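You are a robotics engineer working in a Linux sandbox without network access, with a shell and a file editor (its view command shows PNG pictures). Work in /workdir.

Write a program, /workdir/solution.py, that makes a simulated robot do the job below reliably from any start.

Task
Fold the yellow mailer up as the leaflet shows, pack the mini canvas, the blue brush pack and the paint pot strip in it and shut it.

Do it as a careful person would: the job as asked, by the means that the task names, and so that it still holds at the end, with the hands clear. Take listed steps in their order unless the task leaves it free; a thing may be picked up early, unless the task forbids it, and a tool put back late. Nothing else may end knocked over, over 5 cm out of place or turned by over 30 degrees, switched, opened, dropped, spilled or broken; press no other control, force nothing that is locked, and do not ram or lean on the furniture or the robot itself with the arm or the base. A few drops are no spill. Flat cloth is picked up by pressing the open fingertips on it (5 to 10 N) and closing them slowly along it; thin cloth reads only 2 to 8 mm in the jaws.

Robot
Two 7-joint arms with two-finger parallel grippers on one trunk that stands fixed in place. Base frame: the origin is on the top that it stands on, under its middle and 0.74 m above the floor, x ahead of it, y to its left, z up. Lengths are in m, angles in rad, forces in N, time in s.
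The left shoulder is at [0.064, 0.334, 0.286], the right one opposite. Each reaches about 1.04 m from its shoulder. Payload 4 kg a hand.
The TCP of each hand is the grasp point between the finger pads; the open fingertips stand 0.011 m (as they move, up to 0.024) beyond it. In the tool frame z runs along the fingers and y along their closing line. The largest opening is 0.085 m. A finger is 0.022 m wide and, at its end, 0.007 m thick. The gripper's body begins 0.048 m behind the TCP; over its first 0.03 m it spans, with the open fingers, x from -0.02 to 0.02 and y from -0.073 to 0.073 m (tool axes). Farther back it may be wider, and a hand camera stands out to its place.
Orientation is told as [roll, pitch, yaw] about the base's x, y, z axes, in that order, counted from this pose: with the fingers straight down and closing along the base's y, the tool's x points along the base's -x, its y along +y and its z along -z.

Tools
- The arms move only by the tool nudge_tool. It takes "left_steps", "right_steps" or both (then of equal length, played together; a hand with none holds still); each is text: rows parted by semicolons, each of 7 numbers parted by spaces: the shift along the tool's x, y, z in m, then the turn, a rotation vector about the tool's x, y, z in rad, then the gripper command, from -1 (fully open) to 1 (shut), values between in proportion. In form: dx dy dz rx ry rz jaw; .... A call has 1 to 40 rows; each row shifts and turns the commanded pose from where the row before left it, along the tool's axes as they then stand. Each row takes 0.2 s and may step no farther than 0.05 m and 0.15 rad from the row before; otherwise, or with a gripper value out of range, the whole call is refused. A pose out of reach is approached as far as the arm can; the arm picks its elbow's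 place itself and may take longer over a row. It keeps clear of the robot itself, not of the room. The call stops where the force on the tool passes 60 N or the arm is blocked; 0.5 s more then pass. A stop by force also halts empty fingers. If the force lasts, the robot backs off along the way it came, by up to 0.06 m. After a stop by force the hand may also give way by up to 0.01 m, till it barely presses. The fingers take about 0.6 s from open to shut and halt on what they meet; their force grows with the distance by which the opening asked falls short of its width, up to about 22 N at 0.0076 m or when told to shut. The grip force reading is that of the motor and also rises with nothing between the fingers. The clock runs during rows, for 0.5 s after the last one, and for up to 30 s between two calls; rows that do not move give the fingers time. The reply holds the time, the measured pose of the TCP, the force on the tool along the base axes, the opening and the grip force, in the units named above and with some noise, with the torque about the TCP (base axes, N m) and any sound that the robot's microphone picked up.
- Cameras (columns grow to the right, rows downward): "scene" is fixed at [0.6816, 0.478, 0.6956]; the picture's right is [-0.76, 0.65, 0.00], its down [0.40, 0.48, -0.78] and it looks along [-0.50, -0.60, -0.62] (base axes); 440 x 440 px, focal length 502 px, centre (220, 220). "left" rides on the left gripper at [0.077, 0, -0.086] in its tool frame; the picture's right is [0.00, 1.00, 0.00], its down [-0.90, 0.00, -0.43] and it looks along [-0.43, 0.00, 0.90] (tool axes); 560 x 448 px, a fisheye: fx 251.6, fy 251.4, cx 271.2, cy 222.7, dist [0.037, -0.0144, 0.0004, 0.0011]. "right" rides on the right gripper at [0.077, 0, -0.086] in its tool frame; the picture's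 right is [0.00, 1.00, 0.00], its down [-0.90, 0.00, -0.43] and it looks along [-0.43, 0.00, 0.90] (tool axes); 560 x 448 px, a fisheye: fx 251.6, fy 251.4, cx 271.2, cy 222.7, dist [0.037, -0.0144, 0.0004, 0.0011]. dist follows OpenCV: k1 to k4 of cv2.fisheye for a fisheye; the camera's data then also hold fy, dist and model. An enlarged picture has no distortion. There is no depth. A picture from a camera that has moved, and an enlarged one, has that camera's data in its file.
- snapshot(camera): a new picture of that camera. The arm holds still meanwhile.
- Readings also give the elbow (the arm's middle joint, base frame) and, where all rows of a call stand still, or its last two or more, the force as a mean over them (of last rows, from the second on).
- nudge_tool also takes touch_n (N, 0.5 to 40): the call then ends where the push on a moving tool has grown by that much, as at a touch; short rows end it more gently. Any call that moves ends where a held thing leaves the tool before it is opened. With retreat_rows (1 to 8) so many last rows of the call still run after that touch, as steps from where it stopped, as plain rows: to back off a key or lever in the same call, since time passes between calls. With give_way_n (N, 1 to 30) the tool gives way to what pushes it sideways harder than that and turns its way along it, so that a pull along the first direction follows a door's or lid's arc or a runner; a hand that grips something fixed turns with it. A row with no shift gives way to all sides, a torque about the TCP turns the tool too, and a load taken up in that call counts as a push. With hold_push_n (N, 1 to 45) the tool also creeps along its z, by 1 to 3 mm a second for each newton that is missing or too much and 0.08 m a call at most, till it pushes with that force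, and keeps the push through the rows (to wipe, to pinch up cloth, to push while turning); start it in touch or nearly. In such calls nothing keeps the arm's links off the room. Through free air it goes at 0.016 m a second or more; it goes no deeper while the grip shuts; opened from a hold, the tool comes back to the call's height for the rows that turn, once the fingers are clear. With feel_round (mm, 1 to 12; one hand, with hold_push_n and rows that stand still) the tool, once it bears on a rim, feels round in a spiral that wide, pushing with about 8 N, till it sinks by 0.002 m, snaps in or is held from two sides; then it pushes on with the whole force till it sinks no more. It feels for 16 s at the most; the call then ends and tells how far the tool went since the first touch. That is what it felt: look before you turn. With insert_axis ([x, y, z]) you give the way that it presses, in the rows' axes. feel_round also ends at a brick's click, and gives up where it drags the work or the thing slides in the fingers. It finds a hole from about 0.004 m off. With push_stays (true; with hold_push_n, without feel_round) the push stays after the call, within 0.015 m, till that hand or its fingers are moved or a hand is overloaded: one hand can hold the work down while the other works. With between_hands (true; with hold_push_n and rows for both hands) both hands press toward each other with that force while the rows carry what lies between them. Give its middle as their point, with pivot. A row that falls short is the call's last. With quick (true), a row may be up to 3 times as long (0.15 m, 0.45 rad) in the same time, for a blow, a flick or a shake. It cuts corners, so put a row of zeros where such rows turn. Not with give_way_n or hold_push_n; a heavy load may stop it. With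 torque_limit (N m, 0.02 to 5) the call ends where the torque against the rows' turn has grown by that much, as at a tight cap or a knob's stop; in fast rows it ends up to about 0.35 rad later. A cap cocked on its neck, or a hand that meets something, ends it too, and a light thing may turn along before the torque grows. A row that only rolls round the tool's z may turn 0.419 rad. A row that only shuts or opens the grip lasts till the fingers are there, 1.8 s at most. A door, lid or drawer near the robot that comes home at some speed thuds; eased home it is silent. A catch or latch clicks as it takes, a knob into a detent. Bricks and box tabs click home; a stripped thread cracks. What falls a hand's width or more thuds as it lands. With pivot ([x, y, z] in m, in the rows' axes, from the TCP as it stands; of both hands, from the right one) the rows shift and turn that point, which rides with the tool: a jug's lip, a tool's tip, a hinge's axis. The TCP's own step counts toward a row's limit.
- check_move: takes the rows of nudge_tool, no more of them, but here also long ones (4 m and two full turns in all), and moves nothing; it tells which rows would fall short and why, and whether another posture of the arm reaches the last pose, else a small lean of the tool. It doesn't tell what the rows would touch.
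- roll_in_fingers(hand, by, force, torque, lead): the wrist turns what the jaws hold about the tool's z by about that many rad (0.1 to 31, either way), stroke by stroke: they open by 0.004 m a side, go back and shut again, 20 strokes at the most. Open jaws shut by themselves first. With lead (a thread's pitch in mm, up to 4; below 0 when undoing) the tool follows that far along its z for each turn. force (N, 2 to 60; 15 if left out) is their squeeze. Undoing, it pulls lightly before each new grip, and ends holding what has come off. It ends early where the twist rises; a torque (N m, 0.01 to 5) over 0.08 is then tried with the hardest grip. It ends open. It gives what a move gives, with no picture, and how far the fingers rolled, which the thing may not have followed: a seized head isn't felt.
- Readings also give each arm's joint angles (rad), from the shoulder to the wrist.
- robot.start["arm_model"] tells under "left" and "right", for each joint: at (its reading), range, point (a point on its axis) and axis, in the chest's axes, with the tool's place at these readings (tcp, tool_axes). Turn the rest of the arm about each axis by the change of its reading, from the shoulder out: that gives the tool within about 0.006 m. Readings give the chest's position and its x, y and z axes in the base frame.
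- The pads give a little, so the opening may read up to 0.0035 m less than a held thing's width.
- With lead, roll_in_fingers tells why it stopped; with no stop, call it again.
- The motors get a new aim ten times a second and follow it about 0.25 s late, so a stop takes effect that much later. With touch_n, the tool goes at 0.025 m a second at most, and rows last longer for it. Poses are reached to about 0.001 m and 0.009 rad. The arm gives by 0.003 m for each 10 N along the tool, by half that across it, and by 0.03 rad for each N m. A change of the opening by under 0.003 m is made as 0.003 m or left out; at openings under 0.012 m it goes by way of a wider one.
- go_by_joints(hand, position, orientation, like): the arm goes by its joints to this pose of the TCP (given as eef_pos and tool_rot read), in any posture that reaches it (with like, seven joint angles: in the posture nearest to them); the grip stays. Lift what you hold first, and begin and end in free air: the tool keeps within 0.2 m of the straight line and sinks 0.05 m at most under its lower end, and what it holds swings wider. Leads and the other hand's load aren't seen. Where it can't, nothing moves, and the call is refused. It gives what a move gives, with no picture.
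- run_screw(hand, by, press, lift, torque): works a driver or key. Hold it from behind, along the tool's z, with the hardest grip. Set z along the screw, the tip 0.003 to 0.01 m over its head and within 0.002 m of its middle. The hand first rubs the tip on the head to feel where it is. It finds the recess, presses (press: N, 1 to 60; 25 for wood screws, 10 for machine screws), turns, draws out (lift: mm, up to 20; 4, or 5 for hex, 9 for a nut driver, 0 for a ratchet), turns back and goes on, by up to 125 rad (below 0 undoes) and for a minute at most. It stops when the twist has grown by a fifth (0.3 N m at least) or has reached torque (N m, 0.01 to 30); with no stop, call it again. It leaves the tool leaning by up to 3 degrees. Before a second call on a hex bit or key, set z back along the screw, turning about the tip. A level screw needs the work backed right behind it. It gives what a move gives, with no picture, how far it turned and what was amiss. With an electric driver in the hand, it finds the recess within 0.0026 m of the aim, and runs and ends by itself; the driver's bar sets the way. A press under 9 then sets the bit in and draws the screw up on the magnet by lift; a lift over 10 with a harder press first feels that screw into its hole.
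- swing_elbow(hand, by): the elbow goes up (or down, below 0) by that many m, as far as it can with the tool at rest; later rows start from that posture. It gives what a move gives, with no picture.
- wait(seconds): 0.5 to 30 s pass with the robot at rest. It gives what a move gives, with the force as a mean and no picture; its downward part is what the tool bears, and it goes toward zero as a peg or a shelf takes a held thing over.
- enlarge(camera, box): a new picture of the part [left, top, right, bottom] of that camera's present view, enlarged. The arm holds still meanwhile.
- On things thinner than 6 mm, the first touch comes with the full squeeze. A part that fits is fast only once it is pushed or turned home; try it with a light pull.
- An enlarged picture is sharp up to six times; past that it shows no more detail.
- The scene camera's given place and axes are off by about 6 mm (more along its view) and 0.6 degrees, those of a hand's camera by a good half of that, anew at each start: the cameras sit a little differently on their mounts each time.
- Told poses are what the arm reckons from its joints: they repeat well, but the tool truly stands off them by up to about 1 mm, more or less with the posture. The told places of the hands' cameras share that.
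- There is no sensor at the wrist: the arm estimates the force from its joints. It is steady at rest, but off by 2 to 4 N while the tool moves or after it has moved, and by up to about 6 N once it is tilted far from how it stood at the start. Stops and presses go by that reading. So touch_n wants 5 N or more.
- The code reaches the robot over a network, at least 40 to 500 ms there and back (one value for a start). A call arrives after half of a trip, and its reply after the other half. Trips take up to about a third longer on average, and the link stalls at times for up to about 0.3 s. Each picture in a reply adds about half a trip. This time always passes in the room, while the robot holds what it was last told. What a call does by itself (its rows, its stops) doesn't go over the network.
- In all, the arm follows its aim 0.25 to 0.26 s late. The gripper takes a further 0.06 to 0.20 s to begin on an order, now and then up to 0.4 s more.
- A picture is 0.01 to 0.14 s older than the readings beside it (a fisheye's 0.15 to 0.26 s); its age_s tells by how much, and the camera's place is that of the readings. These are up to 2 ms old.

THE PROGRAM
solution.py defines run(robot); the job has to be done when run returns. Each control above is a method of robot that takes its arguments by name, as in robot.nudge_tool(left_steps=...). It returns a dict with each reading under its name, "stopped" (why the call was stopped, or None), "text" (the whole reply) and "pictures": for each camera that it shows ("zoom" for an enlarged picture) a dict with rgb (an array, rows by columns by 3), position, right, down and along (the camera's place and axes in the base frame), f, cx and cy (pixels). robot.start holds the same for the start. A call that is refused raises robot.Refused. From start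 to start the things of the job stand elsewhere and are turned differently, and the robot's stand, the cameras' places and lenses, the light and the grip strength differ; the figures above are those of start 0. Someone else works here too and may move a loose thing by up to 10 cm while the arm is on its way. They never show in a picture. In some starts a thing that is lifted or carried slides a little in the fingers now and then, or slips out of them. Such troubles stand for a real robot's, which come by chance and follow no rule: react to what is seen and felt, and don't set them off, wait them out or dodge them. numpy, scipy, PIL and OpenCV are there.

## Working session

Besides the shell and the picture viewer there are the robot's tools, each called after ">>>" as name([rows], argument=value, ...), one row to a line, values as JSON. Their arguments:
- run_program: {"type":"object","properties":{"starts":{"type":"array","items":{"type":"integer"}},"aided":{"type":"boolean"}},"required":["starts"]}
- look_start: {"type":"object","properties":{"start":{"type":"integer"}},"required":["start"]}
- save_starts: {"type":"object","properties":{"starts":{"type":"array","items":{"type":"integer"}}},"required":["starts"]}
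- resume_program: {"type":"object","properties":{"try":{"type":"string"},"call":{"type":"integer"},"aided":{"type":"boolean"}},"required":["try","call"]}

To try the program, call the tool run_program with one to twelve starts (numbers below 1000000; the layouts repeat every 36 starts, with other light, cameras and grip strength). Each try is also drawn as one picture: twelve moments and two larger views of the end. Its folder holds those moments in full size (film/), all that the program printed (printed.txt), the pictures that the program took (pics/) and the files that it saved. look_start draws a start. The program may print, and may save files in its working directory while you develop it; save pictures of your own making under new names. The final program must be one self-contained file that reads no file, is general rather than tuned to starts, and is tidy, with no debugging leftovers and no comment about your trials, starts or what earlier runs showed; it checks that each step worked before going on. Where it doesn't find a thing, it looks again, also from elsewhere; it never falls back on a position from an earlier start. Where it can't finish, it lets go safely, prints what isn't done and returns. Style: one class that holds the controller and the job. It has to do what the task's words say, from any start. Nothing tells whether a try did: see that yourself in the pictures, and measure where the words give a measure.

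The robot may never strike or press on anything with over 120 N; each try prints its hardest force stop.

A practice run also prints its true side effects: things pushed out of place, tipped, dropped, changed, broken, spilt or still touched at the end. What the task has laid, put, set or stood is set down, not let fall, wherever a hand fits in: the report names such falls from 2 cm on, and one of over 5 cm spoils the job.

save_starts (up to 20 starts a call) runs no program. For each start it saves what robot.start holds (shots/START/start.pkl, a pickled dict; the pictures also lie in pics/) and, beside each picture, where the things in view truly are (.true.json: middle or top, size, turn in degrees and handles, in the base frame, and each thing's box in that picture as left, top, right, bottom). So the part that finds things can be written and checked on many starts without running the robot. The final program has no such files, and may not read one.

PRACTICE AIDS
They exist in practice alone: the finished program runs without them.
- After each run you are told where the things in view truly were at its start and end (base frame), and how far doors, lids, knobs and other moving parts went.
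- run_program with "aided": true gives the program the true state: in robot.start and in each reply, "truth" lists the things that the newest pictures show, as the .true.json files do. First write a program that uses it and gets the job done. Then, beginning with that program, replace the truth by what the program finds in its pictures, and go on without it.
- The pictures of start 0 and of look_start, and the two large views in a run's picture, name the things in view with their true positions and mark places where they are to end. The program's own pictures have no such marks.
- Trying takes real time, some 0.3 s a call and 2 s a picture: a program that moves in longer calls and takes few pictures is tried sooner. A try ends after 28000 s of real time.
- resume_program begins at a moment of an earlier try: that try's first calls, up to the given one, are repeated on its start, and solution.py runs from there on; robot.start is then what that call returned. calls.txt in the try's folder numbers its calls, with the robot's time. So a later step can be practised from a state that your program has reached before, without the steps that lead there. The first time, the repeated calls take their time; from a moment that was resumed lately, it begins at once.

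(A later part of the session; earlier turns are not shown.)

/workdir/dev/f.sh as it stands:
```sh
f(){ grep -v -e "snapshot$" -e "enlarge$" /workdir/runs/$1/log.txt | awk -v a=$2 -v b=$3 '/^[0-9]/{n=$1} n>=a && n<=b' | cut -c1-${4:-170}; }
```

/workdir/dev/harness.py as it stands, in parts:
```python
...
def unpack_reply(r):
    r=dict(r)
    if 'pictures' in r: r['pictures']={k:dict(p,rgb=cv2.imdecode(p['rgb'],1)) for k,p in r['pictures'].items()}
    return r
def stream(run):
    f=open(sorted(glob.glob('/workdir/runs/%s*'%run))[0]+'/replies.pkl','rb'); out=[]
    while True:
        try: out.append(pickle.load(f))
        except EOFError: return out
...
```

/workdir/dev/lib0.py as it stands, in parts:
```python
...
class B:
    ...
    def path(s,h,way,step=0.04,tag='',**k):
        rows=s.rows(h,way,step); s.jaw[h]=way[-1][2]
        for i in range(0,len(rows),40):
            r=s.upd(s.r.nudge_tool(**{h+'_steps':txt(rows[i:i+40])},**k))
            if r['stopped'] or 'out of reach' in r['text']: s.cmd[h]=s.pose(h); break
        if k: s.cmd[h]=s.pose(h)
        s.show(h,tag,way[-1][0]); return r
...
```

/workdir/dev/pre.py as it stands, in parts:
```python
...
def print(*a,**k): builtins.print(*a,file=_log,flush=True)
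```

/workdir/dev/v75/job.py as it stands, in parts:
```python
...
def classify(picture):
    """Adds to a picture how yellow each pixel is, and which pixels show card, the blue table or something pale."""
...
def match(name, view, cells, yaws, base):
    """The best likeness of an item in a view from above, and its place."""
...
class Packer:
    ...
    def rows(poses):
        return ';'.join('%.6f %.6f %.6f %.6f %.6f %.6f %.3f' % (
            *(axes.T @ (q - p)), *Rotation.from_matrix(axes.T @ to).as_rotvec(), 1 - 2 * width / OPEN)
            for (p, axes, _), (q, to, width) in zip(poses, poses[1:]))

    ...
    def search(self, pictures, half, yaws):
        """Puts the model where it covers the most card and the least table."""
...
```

```bash
cd /workdir; for n in 245 257 258; do bash dev/s.sh 075_start$n 30 | grep -v CHOSE; done; . dev/f.sh; f 075_start257 225 260 200
```

```text
== /workdir/runs/075_start245
205 376 bend_side<fold_tray L tip[234 -2 46] e[139 -2 -57] F[-2 -1 -4] w0.0 STOP stopped in row 6 (left hand): the force on the tool passed its limit at 60 N (the reading
205 PRINT Trying the fold again: the left hand was stopped in row 6 (left hand): the force on the tool passed its limit at 60 N (the readings are from after the stop); th
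210 FIT measure<measure<fold_tray 276 [ 0.5 -0.3  0.3] row 7/0 rwt 0/6 riw 0/26 lbe 86/90 lwt 5/1 liw 14/18
210 MEASURE ('outer', 1) 7 true 0.1 [0, 984, 832, 4988, 9389, 13722, 14987, 15498, 15736, 15657, 15439, 15910, 16969, 17566]
214 FIT approach<lift_edge<bend_side 237 [ 1.5 -0.5  0.5] row 7/0 rwt 0/6 riw 0/26 lbe 85/90 lwt 5/1 liw 14/18
385 FIT put_in<stow<attempt 318 [ 2.9  0.7 -0.3] rwt 92/89
423 FIT put_in<stow<attempt 293 [ 2.9  0.7 -0.1] rwt 92/89
447 FIT approach<hold_tuck<shut 567 [3.2 0.3 0.1] rwt 92/89
453 FIT approach<fold_wing<shut 463 [3.5 1.1 0.3] rwt 92/89
462 FIT measure<measure<shut 491 [ 3.2 -0.   0.2] rwt 92/89
528 DONE
528 real 1623
== /workdir/runs/075_start257
28 FIND paint pot strip 1.00 [  50. -164.  221.] [  8. -11.   8.]
203 FIT measure<measure<fold_tray 252 [ 0.4 -1.4 -0.4] fw 72/86 rfe -7/-11 lfe -7/-11
203 MEASURE front 72 true 86.1 [371, 18892, 17760, 15917, 13245, 9683, 5605, 1441, 0, 93, 699, 1488, 2542, 4319]
217 FIT measure<measure<fold_tray 253 [ 0.5 -0.7 -0.4] fw 73/87 rfe -8/-11 lfe -7/-11
217 MEASURE front 73 true 86.7 [342, 18978, 17808, 15968, 13338, 9724, 5675, 1473, 0, 84, 643, 1451, 2519, 4257]
231 FIT measure<measure<fold_tray 234 [ 0.3 -0.9 -0.3] fw 72/87 rfe -8/-12 lfe -8/-12
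231 MEASURE front 72 true 87.0 [318, 18644, 17502, 15712, 13040, 9520, 5443, 1306, 0, 52, 604, 1420, 2507, 4262]
235 FIT approach<lift_edge<fold_front_wall 221 [ 0.5 -0.9 -0.3] fw 76/87 rfe -8/-12 lfe -7/-12
245 FIT measure<measure<fold_tray 244 [ 0.3 -0.8 -0.4] fw 72/87 rfe -8/-12 lfe -8/-12
245 MEASURE front 72 true 87.1 [318, 18869, 17752, 15967, 13315, 9786, 5698, 1510, 0, 67, 612, 1444, 2519, 4258]
245 RuntimeError: the fold front does not stay
249 PRINT Not done: folding the mailer, packing the three things, shutting it (the fold front does not stay).
249 DONE
249 real 907
== /workdir/runs/075_start258
264 FIT measure<measure<fold_tray 314 [-0.8  1.6  0.3] lbe 85/89 low 47/0 lwt 3/-1 liw 12/30
264 FIT measure<measure<fold_tray 397 [-0.8  1.4  0.4] lbe 85/89 lwt 8/-1 liw 18/30
264 MEASURE ('outer', -1) 1 true 0.2 [9832, 726, 0, 3991, 7530, 9234, 9912, 10232, 10723, 11277, 11643, 11801, 12110, 12375]
268 FIT approach<lift_edge<bend_side 324 [-1.2  1.5  0.3] lbe 85/89 lwt 8/-1 liw 20/30
278 FIT measure<measure<fold_tray 344 [-0.4  1.2  0.4] lwt 9/1 liw 20/31
301 FIT measure<measure<fold_tray 339 [-0.3  0.9  0.4] lbe 84/88 lwt 11/1 liw 22/31
306 FIT approach<lift_edge<bend_side 313 [-0.5  0.1  0.4] lbe 84/88 lwt 11/1 liw 22/31
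310 589 bend_side<fold_tray L tip[251 0 42] e[147 0 -59] F[0 1 0] w0.0 STOP stopped in row 2 (right hand): the force on the tool passed its limit at 60 N (the readings ar
310 PRINT Trying the fold again: the left hand was stopped in row 2 (right hand): the force on the tool passed its limit at 60 N (the readings are from after the stop); t
315 FIT measure<measure<fold_tray 270 [-1.7  0.1 -0.4] riw 0/7 lbe 85/88 lwt 11/1 liw 22/30
315 MEASURE ('outer', 1) 1 true 0.0 [0, 0, 2791, 6545, 10074, 13268, 14715, 15029, 15442, 16085, 16879, 17241, 17204, 16992]
320 FIT approach<lift_edge<bend_side 293 [-2.3 -0.1 -0.5] riw 0/7 lbe 85/88 lwt 11/1 liw 22/30
330 FIT measure<measure<fold_tray 218 [-2.7  1.2  0.6] rbe 85/88 row 45/0 riw 12/7 lwt 11/1 liw 22/30
330 FIT measure<measure<fold_tray 323 [-3.1  0.8  0.5] rbe 85/88 lwt 11/1 liw 22/30
330 MEASURE ('outer', 1) 0 true 0.5 [16667, 0, 4869, 9622, 13850, 16042, 16938, 17319, 18028, 18466, 18674, 18440, 18159, 18097]
334 FIT approach<lift_edge<bend_side 277 [-1.6  0.5  0.5] lwt 11/1 liw 22/30
344 FIT measure<measure<fold_tray 216 [-2.3  1.4  0.3] row 45/0 riw 12/8 lwt 11/1 liw 22/30
344 FIT measure<measure<fold_tray 323 [-2.5  1.2  0.2] rfe 92/89 lwt 11/1 liw 22/30
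344 MEASURE ('outer', 1) 0 true 0.1 [17344, 0, 5058, 9858, 14273, 16650, 17599, 17982, 18564, 18708, 18514, 18293, 18194, 18228]
348 FIT approach<lift_edge<bend_side 257 [-1.3  0.9  0.1] rfe 93/89 lbe 85/88 lwt 11/1 liw 22/30
358 FIT measure<measure<fold_tray 184 [-1.8  1.3  0.3] rfe 93/89 row 45/0 riw 12/8 lwt 11/1 liw 22/30
358 FIT measure<measure<fold_tray 295 [-2.5  0.9  0. ] rfe 93/89 lwt 11/1 liw 22/30
358 MEASURE ('outer', 1) 0 true -0.0 [17634, 0, 5126, 9994, 14562, 16923, 17923, 18202, 18395, 18162, 18078, 18032, 18060, 18131]
358 RuntimeError: the fold ('outer', 1) does not stay
362 PRINT Not done: folding the mailer, packing the three things, shutting it (the fold ('outer', 1) does not stay).
362 DONE
362 real 1234
225 496 overbend<fold_front_wall R tip[-22 -23 31] e[0 -5 6] F[-1 -4 12] w0.0 fw=145 lfe=-22 rfe=-22
226 505 overbend<fold_front_wall wait lfe=-26 rfe=-26
227 508 overbend<fold_front_wall R tip[-22 -88 62] e[0 -1 1] F[0 0 -1] w0.0 fw=87 lfe=-12 rfe=-12
228 509 rise<fold_tray R tip[-22 -89 177] e[0 -1 1] F[-1 0 -1] w0.0
FIT measure<measure<fold_tray 233 [ 0.2 -0.9 -0.4] 
FIT measure<measure<fold_tray 234 [ 0.3 -0.9 -0.3] fw 72/87 rfe -8/-12 lfe -8/-12
MEASURE front 72 true 87.0 [318, 18644, 17502, 15712, 13040, 9520, 5443, 1306, 0, 52, 604, 1420, 2507, 4262]
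232 512 approach<lift_edge R tip[-22 -107 175] e[1 1 0] F[-1 1 0] w0.0
FIT approach<lift_edge<fold_front_wall 221 [ 0.5 -0.9 -0.3] fw 76/87 rfe -8/-12 lfe -7/-12
236 516 approach<lift_edge R tip[-22 -109 80] e[0 -1 0] F[-1 0 -1] w0.0
237 519 lift_edge<fold_front_wall R tip[-22 -101 59] e[0 -1 -1] F[-1 0 -1] w0.0
238 520 lift_edge<fold_front_wall R tip[-22 -98 59] e[0 -1 -1] F[-1 0 -3] w0.0
239 522 overbend<fold_front_wall R tip[-22 -23 31] e[0 -4 6] F[-2 -4 12] w0.0 fw=145 lfe=-22 rfe=-22
240 531 overbend<fold_front_wall wait lfe=-26 rfe=-26
241 534 overbend<fold_front_wall R tip[-21 -89 61] e[0 -1 0] F[0 1 -2] w0.0 fw=87 lfe=-12 rfe=-12
242 535 rise<fold_tray R tip[-22 -88 177] e[0 -1 1] F[0 0 -2] w0.0
FIT measure<measure<fold_tray 244 [ 0.2 -0.9 -0.4] 
FIT measure<measure<fold_tray 244 [ 0.3 -0.8 -0.4] fw 72/87 rfe -8/-12 lfe -8/-12
MEASURE front 72 true 87.1 [318, 18869, 17752, 15967, 13315, 9786, 5698, 1510, 0, 67, 612, 1444, 2519, 4258]
LETGO Traceback (most recent call last):
  File "/workdir/dev/job.py", line 1329, in work
    step()
    ~~~~^^
  File "/workdir/dev/job.py", line 1313, in fold
    self.fold_tray()
    ~~~~~~~~~~~~~~^^
  File "/workdir/dev/job.py", line 831, in fold_tray
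    self.crease('right', 'front', self.fold_front_wall, 78, 86)
    ~~~~~~~~~~~^^^^^^^^^^^^^^^^^^^^^^^^^^^^^^^^^^^^^^^^^^^^^^^^
  File "/workdir/dev/job.py", line 667, in crease
    raise RuntimeError('the fold %s does not stay' % (name,))
RuntimeError: the fold front does not stay

246 538 grip<let_go L tip[-2 42 2] e[0 0 0] F[2 4 19] w85.0
247 540 rise<let_go L tip[1 42 298] e[3 0 -11] F[-1 0 -1] w85.0
248 542 grip<let_go R tip[-22 -88 176] e[0 0 0] F[0 0 -2] w19.9
249 544 rise<let_go R tip[-21 -88 296] e[0 0 0] F[-1 2 -1] w19.9
PRINT Not done: folding the mailer, packing the three things, shutting it (the fold front does not stay).
DONE
real 907
```

```bash
cd /workdir; python - <<'E'
import sys; sys.path.insert(0,'dev')
from harness import *
from PIL import Image
st=stream('075_start257'); rows=[]
for n in (201,202,203):
    r=unpack_reply(st[n][1]); p=classify(list(r['pictures'].values())[0])
    a=np.asarray(p['rgb']).copy(); b=a.copy()
    b[p['card']>0]=(255,200,0); b[p['table']>0]=(0,80,255)
    s=448/a.shape[0]
    rows.append(np.vstack([cv2.resize(x,None,fx=s,fy=s)[:448] for x in (a,b)]))
Image.fromarray(np.hstack(rows)).save('/tmp/m.png')
E
. dev/f.sh; f 075_start245 196 222 210; f 075_start258 250 360 200 | grep -v FIT
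```

```text
198 367 approach<lift_edge L tip[277 1 176] e[0 1 0] F[-1 0 -2] w0.0
FIT approach<lift_edge<bend_side 241 [ 1.5  0.2 -0.2] lbe 85/90 lwt 5/1 liw 14/18
202 370 approach<lift_edge L tip[277 0 8] e[0 0 0] F[1 -1 1] w0.0
203 372 lift_edge<bend_side L tip[267 -1 0] e[2 -1 3] F[6 0 9] w0.0
204 374 lift_edge<bend_side L tip[254 -1 44] e[5 -1 0] F[10 -2 3] w0.0 riw=20 rwt=15
205 376 bend_side<fold_tray L tip[234 -2 46] e[139 -2 -57] F[-2 -1 -4] w0.0 STOP stopped in row 6 (left hand): the force on the tool passed its limit at 60 N (the readings are from after the riw=26 rwt=6 low=43
PRINT Trying the fold again: the left hand was stopped in row 6 (left hand): the force on the tool passed its limit at 60 N (the readings are from after the stop); the commanded pose is now the measured one.
206 377 grip<fold_tray L tip[234 -2 46] e[0 0 0] F[-1 0 -3] w20.0 box(380, -149, 90, 0)
207 378 rise<fold_tray L tip[234 -2 178] e[0 0 0] F[-3 1 -1] w20.0 row=0
FIT measure<measure<fold_tray 276 [ 0.5 -0.3  0.3] row 7/0 rwt 0/6 riw 0/26 lbe 86/90 lwt 5/1 liw 14/18
MEASURE ('outer', 1) 7 true 0.1 [0, 984, 832, 4988, 9389, 13722, 14987, 15498, 15736, 15657, 15439, 15910, 16969, 17566]
211 380 approach<lift_edge L tip[276 0 176] e[-1 0 0] F[0 -1 0] w0.0
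FIT approach<lift_edge<bend_side 237 [ 1.5 -0.5  0.5] row 7/0 rwt 0/6 riw 0/26 lbe 85/90 lwt 5/1 liw 14/18
215 383 approach<lift_edge L tip[278 0 8] e[0 0 0] F[-1 0 -1] w0.0 riw=15 rwt=0
216 385 lift_edge<bend_side L tip[269 0 0] e[4 0 3] F[5 0 7] w0.0
217 388 lift_edge<bend_side L tip[252 0 43] e[2 0 0] F[1 -3 -2] w0.0 riw=27 rwt=6 row=5 box(380, -150, 90, 0)
218 392 bend_side<fold_tray L tip[90 0 108] e[1 0 0] F[0 0 0] w0.0 rwt=8 row=85 box(379, -158, 90, 0)
219 395 bend_side<fold_tray wait
220 398 bend_side<fold_tray L tip[237 0 52] e[1 0 0] F[-1 1 -3] w0.0 riw=16 rwt=1 row=43
221 399 rise<fold_tray L tip[237 0 180] e[1 0 1] F[-2 0 -2] w0.0
FIT measure<measure<fold_tray 268 [ 0.7  0.3 -0.4] riw 12/16 lbe 86/90 lwt 6/1
MEASURE ('outer', 1) 43 true 42.9 [0, 11591, 8629, 5169, 1481, 259, 478, 1544, 2854, 4311, 6024, 7483, 8120, 8191]
251 491 approach<lift_edge R tip[-277 0 175] e[0 0 0] F[1 -1 -2] w0.0
255 494 approach<lift_edge R tip[-277 0 7] e[0 0 -1] F[0 0 -1] w0.0
256 496 lift_edge<bend_side R tip[-269 0 -4] e[-4 0 -1] F[-9 3 -2] w0.0
257 498 lift_edge<bend_side R tip[-255 -2 44] e[-4 -2 1] F[-10 1 2] w0.0 liw=20 lwt=14 box(327, -140, 90, 0)
258 503 bend_side<fold_tray R tip[-88 -1 107] e[0 -1 -1] F[-2 -2 -3] w0.0 lwt=-1 liw=30 box(328, -134, 90, 0)
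259 505 bend_side<fold_tray wait
260 508 bend_side<fold_tray R tip[-236 0 51] e[0 0 0] F[-2 -2 -3] w0.0
261 510 rise<fold_tray R tip[-235 0 179] e[1 0 0] F[0 -2 -3] w0.0
MEASURE ('outer', -1) 1 true 0.2 [9832, 726, 0, 3991, 7530, 9234, 9912, 10232, 10723, 11277, 11643, 11801, 12110, 12375]
265 512 approach<lift_edge R tip[-278 -1 175] e[-1 -1 -1] F[1 0 -2] w0.0
269 515 approach<lift_edge R tip[-276 0 8] e[1 1 0] F[0 -1 -1] w0.0 box(328, -135, 90, 0)
270 517 lift_edge<bend_side R tip[-276 1 -3] e[-10 1 0] F[-26 4 -2] w0.0
271 519 lift_edge<bend_side R tip[-253 1 44] e[0 1 1] F[-4 0 1] w0.0 liw=38 lwt=2
272 524 bend_side<fold_tray R tip[-89 0 109] e[0 0 1] F[-3 -2 0] w0.0 liw=56 lwt=8 low=77
273 527 bend_side<fold_tray wait
274 530 bend_side<fold_tray R tip[-235 0 52] e[0 0 0] F[-1 -1 -2] w0.0 liw=31 lwt=1 low=38
275 531 rise<fold_tray R tip[-235 1 180] e[0 1 1] F[-2 -1 -1] w0.0
MEASURE ('outer', -1) 39 true 38.2 [0, 10614, 6941, 2796, 1202, 143, 1516, 2215, 3061, 3755, 4324, 4731, 5036, 5145]
279 534 rise<hover L tip[31 39 309] e[1 0 0] F[-2 0 1] w85.0
280 537 hover<withdraw L tip[298 -57 310] e[-1 -1 1] F[-2 2 -1] w85.0
281 541 approach<hold_floor R tip[-35 38 189] e[0 0 0] F[0 -1 -1] w85.0
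285 544 approach<hold_floor R tip[-34 39 8] e[1 1 0] F[2 0 -2] w85.0
286 546 press<hold_floor R tip[-35 39 2] e[0 1 -6] F[1 0 20] w85.0
287 550 approach<fold_front_ear L tip[143 -79 179] e[0 1 -1] F[-1 1 1] w50.5
291 553 approach<fold_front_ear L tip[143 -80 45] e[1 -1 0] F[0 0 3] w50.5
292 554 pinch<fold_front_ear L tip[144 -80 46] e[1 -1 0] F[-2 0 -1] w2.7
293 556 fold_front_ear<fold_tray L tip[144 -80 46] e[1 -1 0] F[-2 1 -1] w2.7
294 563 overbend<fold_front_ear L tip[59 -54 50] e[1 0 1] F[-4 2 0] w3.5 rfe=156
295 568 overbend<fold_front_ear wait
296 571 overbend<fold_front_ear L tip[101 -27 53] e[1 0 0] F[-4 1 -1] w3.2 rfe=90
297 572 fold_front_ear<fold_tray L tip[101 -27 53] e[1 -1 0] F[-3 2 0] w24.8
298 574 rise<fold_tray L tip[101 -26 176] e[1 0 0] F[-1 -1 -1] w24.8
MEASURE ('front ear', 1) 90 true 89.5 [7, 756, 504, 244, 18, 18, 18, 19, 11, 11, 7, 4, 2, 0]
302 578 approach<lift_edge L tip[278 0 175] e[1 0 0] F[-2 1 0] w0.0
303 580 raise_elbow<approach swing_elbow left [1.5 0.3 1.2 2.1 -0.3 1. -1.8] -> [1.4 0.2 1. 2.1 -0.3 0.9 -1.9] ['left hand out of reach, approached as far as the arm can: row 1']
307 583 approach<lift_edge L tip[276 0 10] e[-1 0 2] F[1 1 0] w0.0
308 585 lift_edge<bend_side L tip[270 0 0] e[5 0 3] F[11 0 9] w0.0
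309 588 lift_edge<bend_side L tip[256 0 45] e[5 0 2] F[9 1 4] w0.0 riw=22 rwt=15
310 589 bend_side<fold_tray L tip[251 0 42] e[147 0 -59] F[0 1 0] w0.0 STOP stopped in row 2 (right hand): the force on the tool passed its limit at 60 N (the readings are from after the riw=7 rwt=0 l
PRINT Trying the fold again: the left hand was stopped in row 2 (right hand): the force on the tool passed its limit at 60 N (the readings are from after the stop); the commanded pose is now the measu
311 590 grip<fold_tray L tip[251 0 42] e[0 0 0] F[-1 1 2] w20.0
312 591 rise<fold_tray L tip[251 0 176] e[0 0 1] F[-1 2 -1] w20.0
MEASURE ('outer', 1) 1 true 0.0 [0, 0, 2791, 6545, 10074, 13268, 14715, 15029, 15442, 16085, 16879, 17241, 17204, 16992]
316 593 approach<lift_edge L tip[277 0 176] e[0 0 0] F[-4 2 0] w0.0
317 595 raise_elbow<approach swing_elbow left [1.4 0.3 0.9 2. -0.2 1. -1.9] -> [1.1 0.2 0.6 2. -0.1 0.9 -2. ] ['left hand out of reach, approached as far as the arm can: row 1']
321 598 approach<lift_edge L tip[277 2 7] e[0 2 -1] F[-1 0 1] w0.0
322 600 lift_edge<bend_side L tip[267 0 0] e[2 0 3] F[6 0 9] w0.0 box(324, -154, 89, 0)
323 602 lift_edge<bend_side L tip[249 1 43] e[0 1 -1] F[0 1 -1] w0.0 box(323, -159, 89, 0)
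324 607 bend_side<fold_tray L tip[89 0 108] e[1 0 0] F[0 0 3] w0.0
325 610 bend_side<fold_tray wait
326 613 bend_side<fold_tray L tip[236 1 52] e[1 1 0] F[-2 1 1] w0.0
327 614 rise<fold_tray L tip[236 1 179] e[1 1 0] F[-1 1 0] w0.0
MEASURE ('outer', 1) 0 true 0.5 [16667, 0, 4869, 9622, 13850, 16042, 16938, 17319, 18028, 18466, 18674, 18440, 18159, 18097]
331 618 approach<lift_edge L tip[276 -1 175] e[-1 -1 0] F[-1 1 1] w0.0
335 621 approach<lift_edge L tip[278 1 8] e[1 1 0] F[-3 1 1] w0.0
336 623 lift_edge<bend_side L tip[268 1 0] e[3 1 3] F[5 1 7] w0.0 box(322, -162, 89, 0)
337 625 lift_edge<bend_side L tip[250 1 43] e[0 1 0] F[0 2 -1] w0.0 box(322, -167, 89, 0)
338 630 bend_side<fold_tray L tip[89 1 108] e[0 1 0] F[0 0 2] w0.0
339 632 bend_side<fold_tray wait
340 636 bend_side<fold_tray L tip[236 1 52] e[1 1 1] F[-2 0 1] w0.0
341 637 rise<fold_tray L tip[236 1 179] e[1 1 1] F[-1 -1 0] w0.0
MEASURE ('outer', 1) 0 true 0.1 [17344, 0, 5058, 9858, 14273, 16650, 17599, 17982, 18564, 18708, 18514, 18293, 18194, 18228]
345 640 approach<lift_edge L tip[277 -1 175] e[0 -1 -1] F[-4 0 -1] w0.0
349 643 approach<lift_edge L tip[277 1 8] e[0 1 0] F[-3 0 2] w0.0
350 645 lift_edge<bend_side L tip[267 0 0] e[2 0 3] F[4 0 6] w0.0 box(321, -170, 89, 0)
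351 647 lift_edge<bend_side L tip[248 0 44] e[0 0 1] F[-1 1 -1] w0.0 box(320, -175, 89, 0)
352 652 bend_side<fold_tray L tip[88 0 108] e[0 0 0] F[0 1 1] w0.0
353 655 bend_side<fold_tray wait
354 658 bend_side<fold_tray L tip[235 0 52] e[0 0 0] F[-2 0 1] w0.0
355 659 rise<fold_tray L tip[236 0 180] e[1 0 1] F[0 1 -2] w0.0
MEASURE ('outer', 1) 0 true -0.0 [17634, 0, 5126, 9994, 14562, 16923, 17923, 18202, 18395, 18162, 18078, 18032, 18060, 18131]
LETGO Traceback (most recent call last):
  File "/workdir/dev/job.py", line 1329, in work
    step()
    ~~~~^^
  File "/workdir/dev/job.py", line 1313, in fold
    self.fold_tray()
    ~~~~~~~~~~~~~~^^
  File "/workdir/dev/job.py", line 841, in fold_tray
    self.crease(hand, ('outer', side), lambda: self.bend_side(side), 25, 45)
    ~~~~~~~~~~~^^^^^^^^^^^^^^^^^^^^^^^^^^^^^^^^^^^^^^^^^^^^^^^^^^^^^^^^^^^^^
  File "/workdir/dev/job.py", line 667, in crease
    raise RuntimeError('the fold %s does not stay' % (name,))
RuntimeError: the fold ('outer', 1) does not stay

359 662 grip<let_go L tip[245 -1 180] e[0 0 0] F[-1 1 0] w20.0
360 663 rise<let_go L tip[245 -1 298] e[0 0 -1] F[-1 1 0] w20.0
```

View /tmp/m.png

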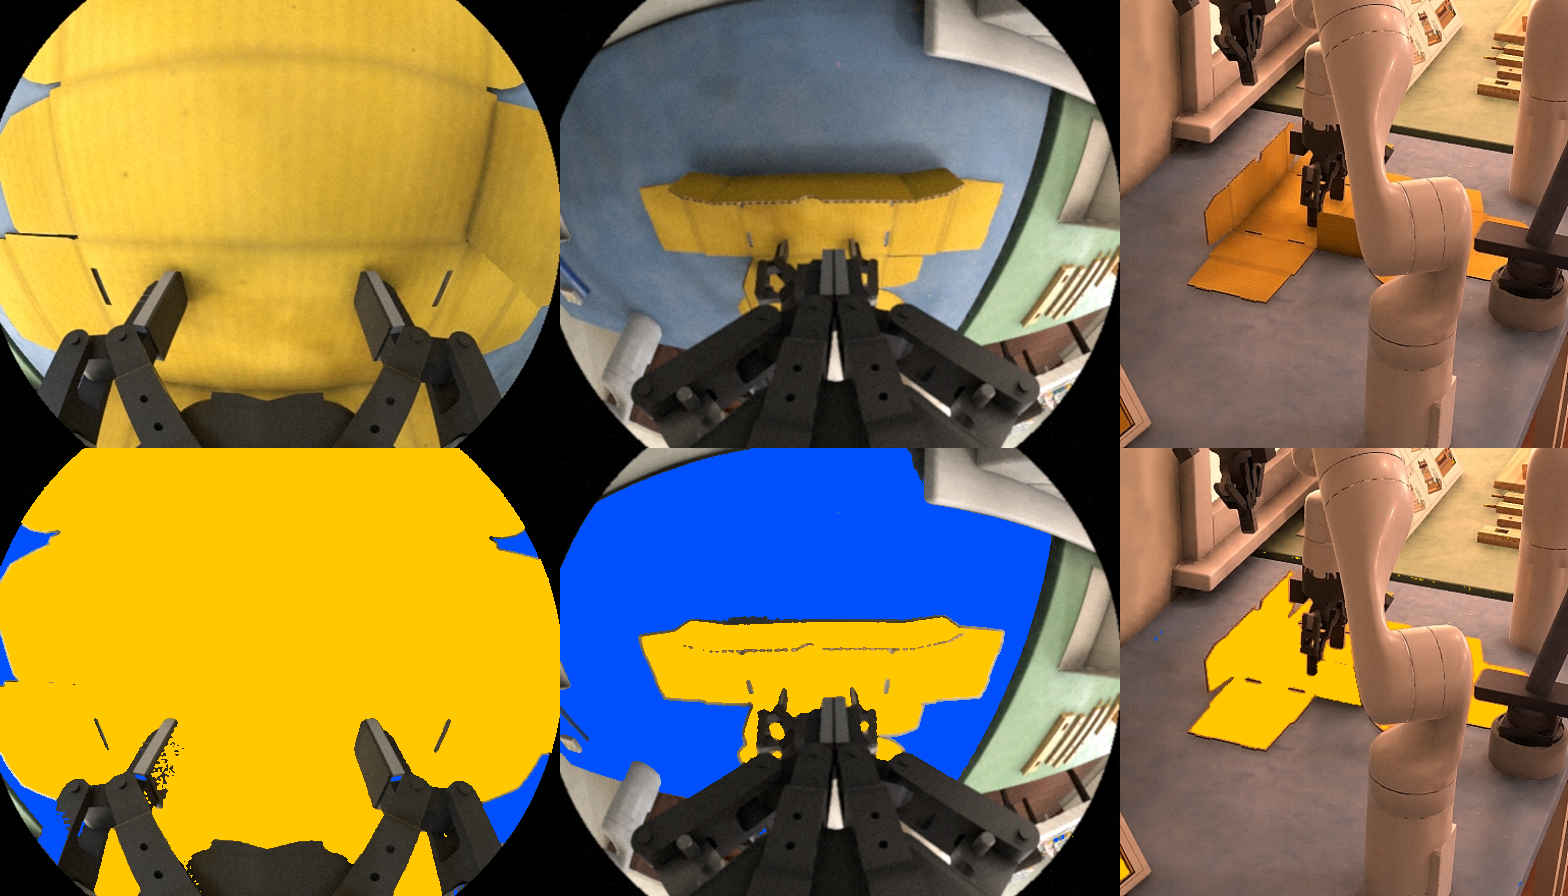

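```bash
cd /workdir; cat > dev/bend.py <<'E'
import glob,re,sys
import numpy as np
rows=[]
for f in sorted(sum((glob.glob('/workdir/runs/%s*/log.txt'%p) for p in sys.argv[1:]),[])):
    L=[l for l in open(f) if re.match(r'\d',l) and not re.search(r'(snapshot|enlarge)',l) or l.startswith('MEAS')]
    for i,l in enumerate(L):
        if ' lift_edge<bend_side' in l and ' lift_edge<bend_side' in L[i+1]:
            g=lambda l,k:[int(x) for x in re.search(k+r'\[(.*?)\]',l).group(1).split()]
            s=np.sign(g(l,'tip')[0])
            m=next((x for x in L[i:i+12] if x.startswith('MEAS')),'true -1')
            t=re.search(r'true (\S+)',m).group(1)
            if t=='None': continue
            an=lambda l:' '.join(re.findall(r'\w+=-?\d+',l))
            rows.append((float(t),f.split('/')[-2],l.split()[0],int(s),g(l,'tip')[0]*s,g(l,'tip')[2],g(l,' e')[0]*s,g(l,'F')[0]*s,g(l,'F')[2],'|',g(L[i+1],'tip')[0]*s,g(L[i+1],'tip')[2],g(L[i+1],' e')[0]*s,g(L[i+1],'F')[0]*s,an(L[i+1]),'| STOP' if 'STOP' in L[i+2] else '|',an(L[i+2])))
print(len(rows),'fail',sum(r[0]<25 for r in rows))
for r in rows:
    if r[0]<25: print(*r)
print()
ok=[r for r in rows if r[0]>=25]
for r in ok[-14:]: print(*r)
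import collections
print(sorted(collections.Counter(int(r[13]) for r in ok).items()))
for r in ok:
    if r[13]>=7: print(*r)
E
python dev/bend.py 06 075 | cut -c1-150
```

```text
127 fail 10
0.0 064_start114 246 -1 272 -2 7 14 1 | 256 45 4 9 liw=20 lwt=16 | lwt=0 liw=31
0.1 064_start129 259 -1 270 -4 5 12 0 | 255 45 3 11 liw=21 lwt=14 | rbe=89 lwt=-1 liw=28
0.1 069_start222 250 -1 270 -3 5 16 -1 | 256 45 4 13 liw=21 lwt=15 | lwt=-1 liw=32
0.1 075_start245 203 1 267 0 2 6 9 | 254 44 5 10 riw=20 rwt=15 | STOP riw=26 rwt=6 low=43 row=8
0.2 075_start258 256 -1 269 -4 4 9 -2 | 255 44 4 10 liw=20 lwt=14 | lwt=-1 liw=30
0.0 075_start258 308 1 270 0 5 11 9 | 256 45 5 9 riw=22 rwt=15 | STOP riw=7 rwt=0 low=36
0.5 075_start258 322 1 267 0 2 6 9 | 249 43 0 0  | 
0.1 075_start258 336 1 268 0 3 5 7 | 250 43 0 0  | 
-0.0 075_start258 350 1 267 0 2 4 6 | 248 44 0 -1  | 
0.1 075_start273 265 -1 271 -3 5 14 1 | 255 44 3 9 liw=19 lwt=15 | lwt=0 liw=29

47.4 075_start256 286 1 269 -1 4 10 9 | 256 43 5 11 riw=20 rwt=15 | riw=17 rwt=7 row=92 rfe=100
38.2 075_start258 270 -1 276 -3 10 26 -2 | 253 44 0 4 liw=38 lwt=2 | liw=56 lwt=8 low=77
46.6 075_start262 180 -1 269 0 4 5 9 | 256 45 5 7 liw=20 lwt=16 | lwt=9 low=90
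45.5 075_start262 233 1 269 0 4 4 11 | 256 43 6 6 riw=19 rwt=15 | riw=13 rwt=7 row=88 low=44
46.1 075_start264 173 -1 270 0 5 12 8 | 256 45 4 14 liw=22 lwt=14 | liw=26 lwt=7 low=90
45.8 075_start264 226 1 269 -1 4 9 10 | 255 44 5 11 riw=21 rwt=15 | riw=16 rwt=6 row=90 rfe=90 low=44
46.1 075_start266 219 -1 269 -1 4 7 7 | 255 44 5 9 liw=22 lwt=15 | lwt=8 low=90
45.9 075_start266 257 1 269 0 4 8 6 | 256 44 5 10 riw=20 rwt=15 | riw=15 rwt=7 row=90 low=44
46.6 075_start270 182 -1 270 0 5 6 9 | 256 45 5 6 liw=21 lwt=15 | liw=23 lwt=8 low=90
46.4 075_start270 235 1 269 0 4 8 6 | 256 44 5 8 riw=20 rwt=15 | riw=14 rwt=6 row=90 low=44
38.4 075_start273 279 -1 277 -3 12 26 0 | 253 43 1 3 liw=35 lwt=3 | liw=55 lwt=10 low=77
46.1 075_start273 316 1 271 0 6 12 10 | 258 43 5 11 riw=20 rwt=15 | rwt=9 row=90
45.7 075_start284 204 -1 270 0 5 13 6 | 255 46 4 11 liw=23 lwt=14 | liw=30 lwt=7 low=90
45.3 075_start284 256 1 268 0 3 8 10 | 256 43 6 10 riw=19 rwt=15 | riw=14 rwt=6 row=90 lbe=89 low=43
[(1, 2), (2, 2), (3, 1), (4, 1), (5, 1), (6, 4), (7, 9), (8, 21), (9, 27), (10, 24), (11, 22), (12, 2), (14, 1)]
46.0 064_start105 188 -1 269 0 4 4 6 | 255 45 5 7 liw=18 lwt=18 | liw=24 lwt=10 low=89
46.1 064_start105 226 1 270 0 5 9 9 | 257 43 5 9 riw=20 rwt=15 | riw=18 rwt=6 row=89 low=44
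45.9 064_start108 167 -1 269 0 4 6 7 | 256 45 5 8 liw=20 lwt=15 | lwt=7 low=90
46.1 064_start108 220 1 268 0 3 7 9 | 255 44 5 9 riw=21 rwt=15 | riw=17 rwt=8 row=90 low=44
46.4 064_start110 167 -1 269 0 4 5 4 | 256 44 5 7 liw=18 lwt=17 | liw=16 lwt=12 low=91 lfe=95
34.0 064_start110 220 1 269 -1 4 9 9 | 256 43 6 9 riw=20 rwt=15 | riw=54 row=69 low=44
45.9 064_start111 157 -1 269 0 4 5 5 | 255 44 5 8 liw=20 lwt=16 | lwt=8 low=90
45.9 064_start111 210 1 269 0 4 11 6 | 255 45 5 11 riw=21 rwt=15 | riw=18 rwt=6 row=90 low=44
44.9 064_start114 298 1 266 -1 1 7 11 | 252 43 4 11 riw=20 rwt=15 | riw=17 rwt=7 row=89 low=37
46.0 064_start117 188 -1 269 0 4 8 8 | 256 44 5 9 liw=20 lwt=15 | liw=26 lwt=7 low=90
46.2 064_start117 241 1 268 -1 3 5 8 | 255 43 5 11 riw=20 rwt=15 | riw=15 rwt=7 row=90 low=44
45.1 064_start125 238 -1 268 0 3 6 2 | 254 45 5 7 liw=21 lwt=15 | liw=30 lwt=9 low=88
46.8 064_start125 276 1 269 0 4 8 7 | 255 45 5 9 riw=21 rwt=15 | riw=18 rwt=8 row=91 rfe=92
46.7 064_start126 177 -1 269 0 4 6 3 | 255 45 4 9 liw=21 lwt=15 | lwt=11 low=90
46.2 064_start126 230 1 269 0 4 6 9 | 256 43 6 9 riw=20 rwt=15 | rwt=6 row=90 low=45
45.4 064_start127 179 -1 269 -1 3 9 4 | 254 45 4 10 liw=22 lwt=15 | liw=29 lwt=7 low=89
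46.3 064_start127 232 1 269 -1 4 8 8 | 256 43 6 11 riw=20 rwt=15 | riw=16 rwt=9 row=90
46.3 064_start128 212 -1 269 0 3 6 8 | 255 44 5 8 liw=21 lwt=15 | liw=24 lwt=7 low=90
46.4 064_start128 265 1 269 0 4 10 12 | 256 44 5 10 riw=21 rwt=15 | riw=17 rwt=8 row=90 rfe=92 low=44
45.9 064_start129 310 1 268 0 3 8 7 | 255 44 5 8 riw=20 rwt=15 | riw=13 rwt=7 row=90 rfe=91 low=38
46.5 064_start130 177 -1 269 0 4 8 7 | 255 45 5 8 liw=21 lwt=15 | lwt=10 low=90
46.5 064_start130 231 1 268 0 3 9 8 | 255 43 5 10 riw=21 rwt=14 | riw=19 rwt=8 row=90
46.5 065_start145 149 -1 269 0 4 7 10 | 256 45 5 8 liw=21 lwt=15 | liw=24 lwt=8 low=90
47.2 065_start145 202 1 268 0 3 6 9 | 256 44 5 10 riw=20 rwt=15 | riw=17 rwt=11 row=91 rfe=95
46.9 065_start161 283 1 268 0 3 7 9 | 255 43 6 10 riw=19 rwt=16 | riw=13 rwt=10 row=91 rfe=97 lfe=90
46.1 065_start167 199 -1 269 0 4 6 7 | 256 45 4 10 liw=22 lwt=15 | liw=28 lwt=6 low=90
44.4 065_start167 252 1 268 0 3 7 7 | 255 44 5 9 riw=20 rwt=15 | riw=24 rwt=7 row=87 low=44
46.1 065_start169 175 -1 270 0 5 7 4 | 256 45 5 10 liw=21 lwt=15 | lwt=8 low=90
46.2 065_start169 228 1 268 -1 3 4 8 | 255 43 5 7 riw=19 rwt=15 | riw=17 rwt=11 row=90
45.5 065_start170 166 -1 269 0 4 8 7 | 255 45 4 9 liw=22 lwt=15 | liw=28 lwt=8 low=90
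45.5 065_start170 219 1 268 0 3 7 7 | 255 44 5 10 riw=21 rwt=15 | riw=13 rwt=6 row=90 low=43
46.7 065_start171 225 -1 270 0 5 9 8 | 256 44 5 11 liw=21 lwt=15 | lwt=8 low=92 lfe=98
43.4 065_start171 278 1 267 0 2 6 9 | 253 44 5 11 riw=21 rwt=15 | riw=29 rwt=8 row=85 low=45
46.8 065_start172 157 -1 269 0 4 7 9 | 256 44 5 9 liw=20 lwt=15 | lwt=11 low=91 lfe=96
46.5 065_start172 210 1 269 0 4 6 10 | 256 44 5 7 riw=20 rwt=15 | riw=14 rwt=8 row=90 rfe=92 low=45
46.4 065_start173 159 -1 269 0 4 6 6 | 255 45 5 9 liw=21 lwt=15 | lwt=8 low=91 lfe=96
46.6 065_start173 213 1 269 0 4 9 10 | 257 44 5 11 riw=21 rwt=14 | riw=23 rwt=10 row=91 rfe=99
45.1 065_start175 201 -1 269 0 4 6 7 | 256 44 5 8 liw=20 lwt=16 | liw=28 lwt=9 low=88
46.6 065_start175 254 1 268 0 3 5 7 | 255 44 5 9 riw=20 rwt=15 | riw=22 rwt=10 row=90 rfe=93
46.2 065_start176 188 -1 268 0 3 7 6 | 255 44 5 10 liw=21 lwt=15 | liw=25 lwt=6 low=90
45.6 065_start176 241 1 269 0 4 8 6 | 256 44 5 9 riw=21 rwt=15 | riw=25 rwt=6 row=88
46.5 065_start178 144 -1 269 0 4 9 7 | 256 45 5 10 liw=22 lwt=15 | lwt=7 low=90
46.5 065_start178 199 1 268 -1 3 10 10 | 255 44 5 11 riw=20 rwt=15 | riw=15 rwt=10 row=90
45.7 065_start179 205 -1 269 -1 4 8 8 | 255 45 4 10 liw=22 lwt=15 | liw=31 lwt=7 low=88
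47.0 065_start179 259 1 270 0 5 9 9 | 257 44 5 10 riw=20 rwt=15 | riw=16 rwt=9 row=90 low=44
46.0 068_start184 241 -1 268 0 3 10 9 | 255 44 5 9 liw=21 lwt=15 | liw=23 lwt=8 low=90
46.0 068_start184 279 1 268 0 3 7 8 | 255 44 6 10 riw=20 rwt=15 | riw=14 rwt=7 row=90 low=44 rbe=88
43.4 068_start185 251 -1 269 0 3 4 5 | 255 44 5 7 liw=18 lwt=17 | liw=30 lwt=12 low=86
41.7 068_start185 289 1 270 0 4 8 9 | 257 43 6 11 riw=20 rwt=15 | riw=34 rwt=9 row=82
46.5 068_start187 219 1 269 -1 4 10 9 | 255 44 5 11 riw=21 rwt=15 | riw=17 rwt=9 row=90
46.4 068_start188 154 -1 268 0 3 6 6 | 254 44 4 8 liw=20 lwt=16 | lwt=13 low=90 lfe=92
44.9 068_start188 207 1 269 -1 4 8 7 | 256 44 5 11 riw=21 rwt=15 | riw=23 rwt=6 row=88
44.6 068_start190 175 -1 268 0 3 6 9 | 254 45 4 9 liw=21 lwt=15 | liw=28 lwt=8 low=87
46.2 068_start190 228 1 270 0 5 11 9 | 257 44 5 11 riw=20 rwt=15 | riw=15 rwt=7 row=90 low=42
45.8 068_start191 166 -1 269 0 4 8 9 | 256 45 5 8 liw=21 lwt=15 | liw=28 lwt=7 low=90
45.5 068_start191 218 1 269 -1 4 8 8 | 256 43 5 10 riw=20 rwt=15 | riw=15 rwt=7 row=90 low=44 rbe=88
45.1 068_start192 158 -1 270 0 5 11 10 | 256 45 5 12 liw=21 lwt=15 | liw=30 lwt=7 low=88
46.2 068_start192 211 1 268 0 3 10 5 | 255 44 5 10 riw=21 rwt=14 | riw=18 rwt=9 row=90 rfe=92
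47.3 068_start193 266 -1 268 0 3 7 8 | 254 44 5 9 liw=21 lwt=15 | liw=19 lwt=10 low=91 lfe=100
45.3 068_start193 305 1 269 -1 4 9 6 | 256 43 5 10 riw=21 rwt=15 | rwt=6 row=88 low=45
46.4 068_start194 217 -1 270 0 5 9 6 | 256 45 5 11 liw=21 lwt=15 | lwt=8 low=90
46.3 068_start194 255 1 268 0 3 7 10 | 255 44 5 11 riw=20 rwt=15 | riw=15 rwt=7 row=90 low=44
46.7 068_start195 257 -1 268 0 3 5 5 | 254 45 4 10 liw=22 lwt=15 | liw=19 lwt=6 low=91 lfe=93
47.7 068_start195 297 1 271 0 6 11 9 | 257 45 5 10 riw=21 rwt=15 | riw=15 rwt=8 row=92 rfe=102 low=45
45.9 068_start196 208 -1 269 0 4 5 8 | 256 44 5 10 liw=19 lwt=16 | liw=23 lwt=8 low=90
46.6 068_start196 262 1 268 -1 3 5 7 | 255 43 5 8 riw=20 rwt=15 | riw=18 rwt=10 row=91 rfe=100
45.2 068_start204 211 -1 268 0 3 6 7 | 254 45 4 9 liw=19 lwt=17 | liw=25 lwt=10 low=88
44.6 068_start204 264 1 269 0 4 9 10 | 256 44 5 9 riw=21 rwt=15 | rwt=7 row=87 low=42
46.8 069_start209 156 -1 270 0 5 9 8 | 256 45 4 11 liw=21 lwt=15 | lwt=9 low=90 lfe=92
46.5 069_start209 210 1 269 0 4 6 8 | 256 44 5 8 riw=20 rwt=15 | riw=18 rwt=7 row=90 low=45
46.2 069_start210 198 -1 270 -1 5 10 6 | 256 45 4 8 liw=22 lwt=15 | liw=20 lwt=9 low=90
45.7 069_start210 251 1 268 0 3 4 8 | 254 44 5 8 riw=20 rwt=15 | riw=14 rwt=7 row=90 low=44
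46.6 069_start213 192 -1 269 0 4 5 7 | 255 45 5 8 liw=20 lwt=17 | liw=23 lwt=9 low=90
46.3 069_start213 231 1 269 0 4 6 10 | 256 43 6 8 riw=19 rwt=15 | riw=12 rwt=8 row=90 low=45
46.1 069_start220 242 -1 268 -1 3 5 7 | 255 44 5 7 liw=21 lwt=15 | lwt=8 low=90
47.1 069_start220 280 1 269 0 4 9 7 | 257 43 6 10 riw=19 rwt=16 | riw=16 rwt=9 row=92 rfe=102
46.1 069_start221 316 1 268 0 3 5 4 | 254 45 4 8 riw=21 rwt=15 | riw=16 rwt=6 row=90 low=44
45.7 069_start222 303 1 268 0 3 8 10 | 255 44 5 9 riw=20 rwt=15 | riw=16 rwt=6 row=90 rfe=90 low=36
45.1 069_start229 261 -1 269 0 4 8 7 | 255 44 5 9 liw=21 lwt=15 | liw=28 lwt=7 low=89
45.9 069_start229 298 1 269 0 3 7 8 | 255 44 4 9 riw=21 rwt=15 | riw=19 rwt=6 row=90
46.5 069_start230 233 -1 269 0 4 5 7 | 255 44 5 8 liw=19 lwt=17 | liw=16 lwt=12 low=91 lfe=94
45.4 069_start230 271 1 269 0 3 6 4 | 255 44 5 9 riw=21 rwt=15 | riw=17 rwt=7 row=89 low=44
46.0 069_start231 250 -1 269 0 4 9 8 | 256 44 5 12 liw=21 lwt=15 | liw=27 lwt=7 low=90
45.0 069_start231 288 1 269 -1 4 8 7 | 256 44 5 9 riw=20 rwt=15 | rwt=7 row=89 low=44
46.8 069_start233 253 -1 271 0 5 9 8 | 257 45 5 8 liw=21 lwt=15 | liw=26 lwt=8 low=91 lfe=96
43.9 069_start233 292 1 267 0 2 7 10 | 254 43 5 11 riw=20 rwt=15 | riw=24 rwt=8 row=86 low=45
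46.9 069_start237 278 -1 268 -4 3 8 0 | 253 44 3 8 liw=22 lwt=16 | liw=20 lwt=12 low=91 lfe=94
46.5 069_start237 316 1 269 0 4 9 11 | 256 43 5 11 riw=20 rwt=15 | riw=15 rwt=7 row=90 low=45
46.2 069_start240 208 -1 270 0 4 7 8 | 257 44 5 8 liw=20 lwt=15 | lwt=8 low=90
46.1 069_start240 261 1 269 0 4 9 7 | 255 44 5 11 riw=21 rwt=15 | riw=17 rwt=8 row=90 low=44
45.1 075_start245 150 -1 269 0 4 6 7 | 255 45 5 9 liw=21 lwt=15 | liw=30 lwt=7 low=88
46.5 075_start249 195 -1 269 0 4 5 7 | 256 45 5 9 liw=18 lwt=17 | liw=21 lwt=10 low=90
46.3 075_start249 234 1 269 0 3 9 7 | 256 43 6 10 riw=20 rwt=15 | riw=14 rwt=6 row=90 low=44
45.7 075_start253 149 -1 269 0 4 6 9 | 255 45 4 9 liw=21 lwt=15 | liw=28 lwt=8 low=89
46.5 075_start253 201 1 269 0 4 8 8 | 256 43 5 10 riw=20 rwt=15 | riw=14 rwt=8 row=90 low=44
46.7 075_start256 247 -1 269 -1 4 8 6 | 255 44 5 7 liw=21 lwt=16 | lwt=8 low=91 lfe=94
47.4 075_start256 286 1 269 -1 4 10 9 | 256 43 5 11 riw=20 rwt=15 | riw=17 rwt=7 row=92 rfe=100
46.6 075_start262 180 -1 269 0 4 5 9 | 256 45 5 7 liw=20 lwt=16 | lwt=9 low=90
46.1 075_start264 173 -1 270 0 5 12 8 | 256 45 4 14 liw=22 lwt=14 | liw=26 lwt=7 low=90
45.8 075_start264 226 1 269 -1 4 9 10 | 255 44 5 11 riw=21 rwt=15 | riw=16 rwt=6 row=90 rfe=90 low=44
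46.1 075_start266 219 -1 269 -1 4 7 7 | 255 44 5 9 liw=22 lwt=15 | lwt=8 low=90
45.9 075_start266 257 1 269 0 4 8 6 | 256 44 5 10 riw=20 rwt=15 | riw=15 rwt=7 row=90 low=44
46.4 075_start270 235 1 269 0 4 8 6 | 256 44 5 8 riw=20 rwt=15 | riw=14 rwt=6 row=90 low=44
46.1 075_start273 316 1 271 0 6 12 10 | 258 43 5 11 riw=20 rwt=15 | rwt=9 row=90
45.7 075_start284 204 -1 270 0 5 13 6 | 255 46 4 11 liw=23 lwt=14 | liw=30 lwt=7 low=90
45.3 075_start284 256 1 268 0 3 8 10 | 256 43 6 10 riw=19 rwt=15 | riw=14 rwt=6 row=90 lbe=89 low=43
```

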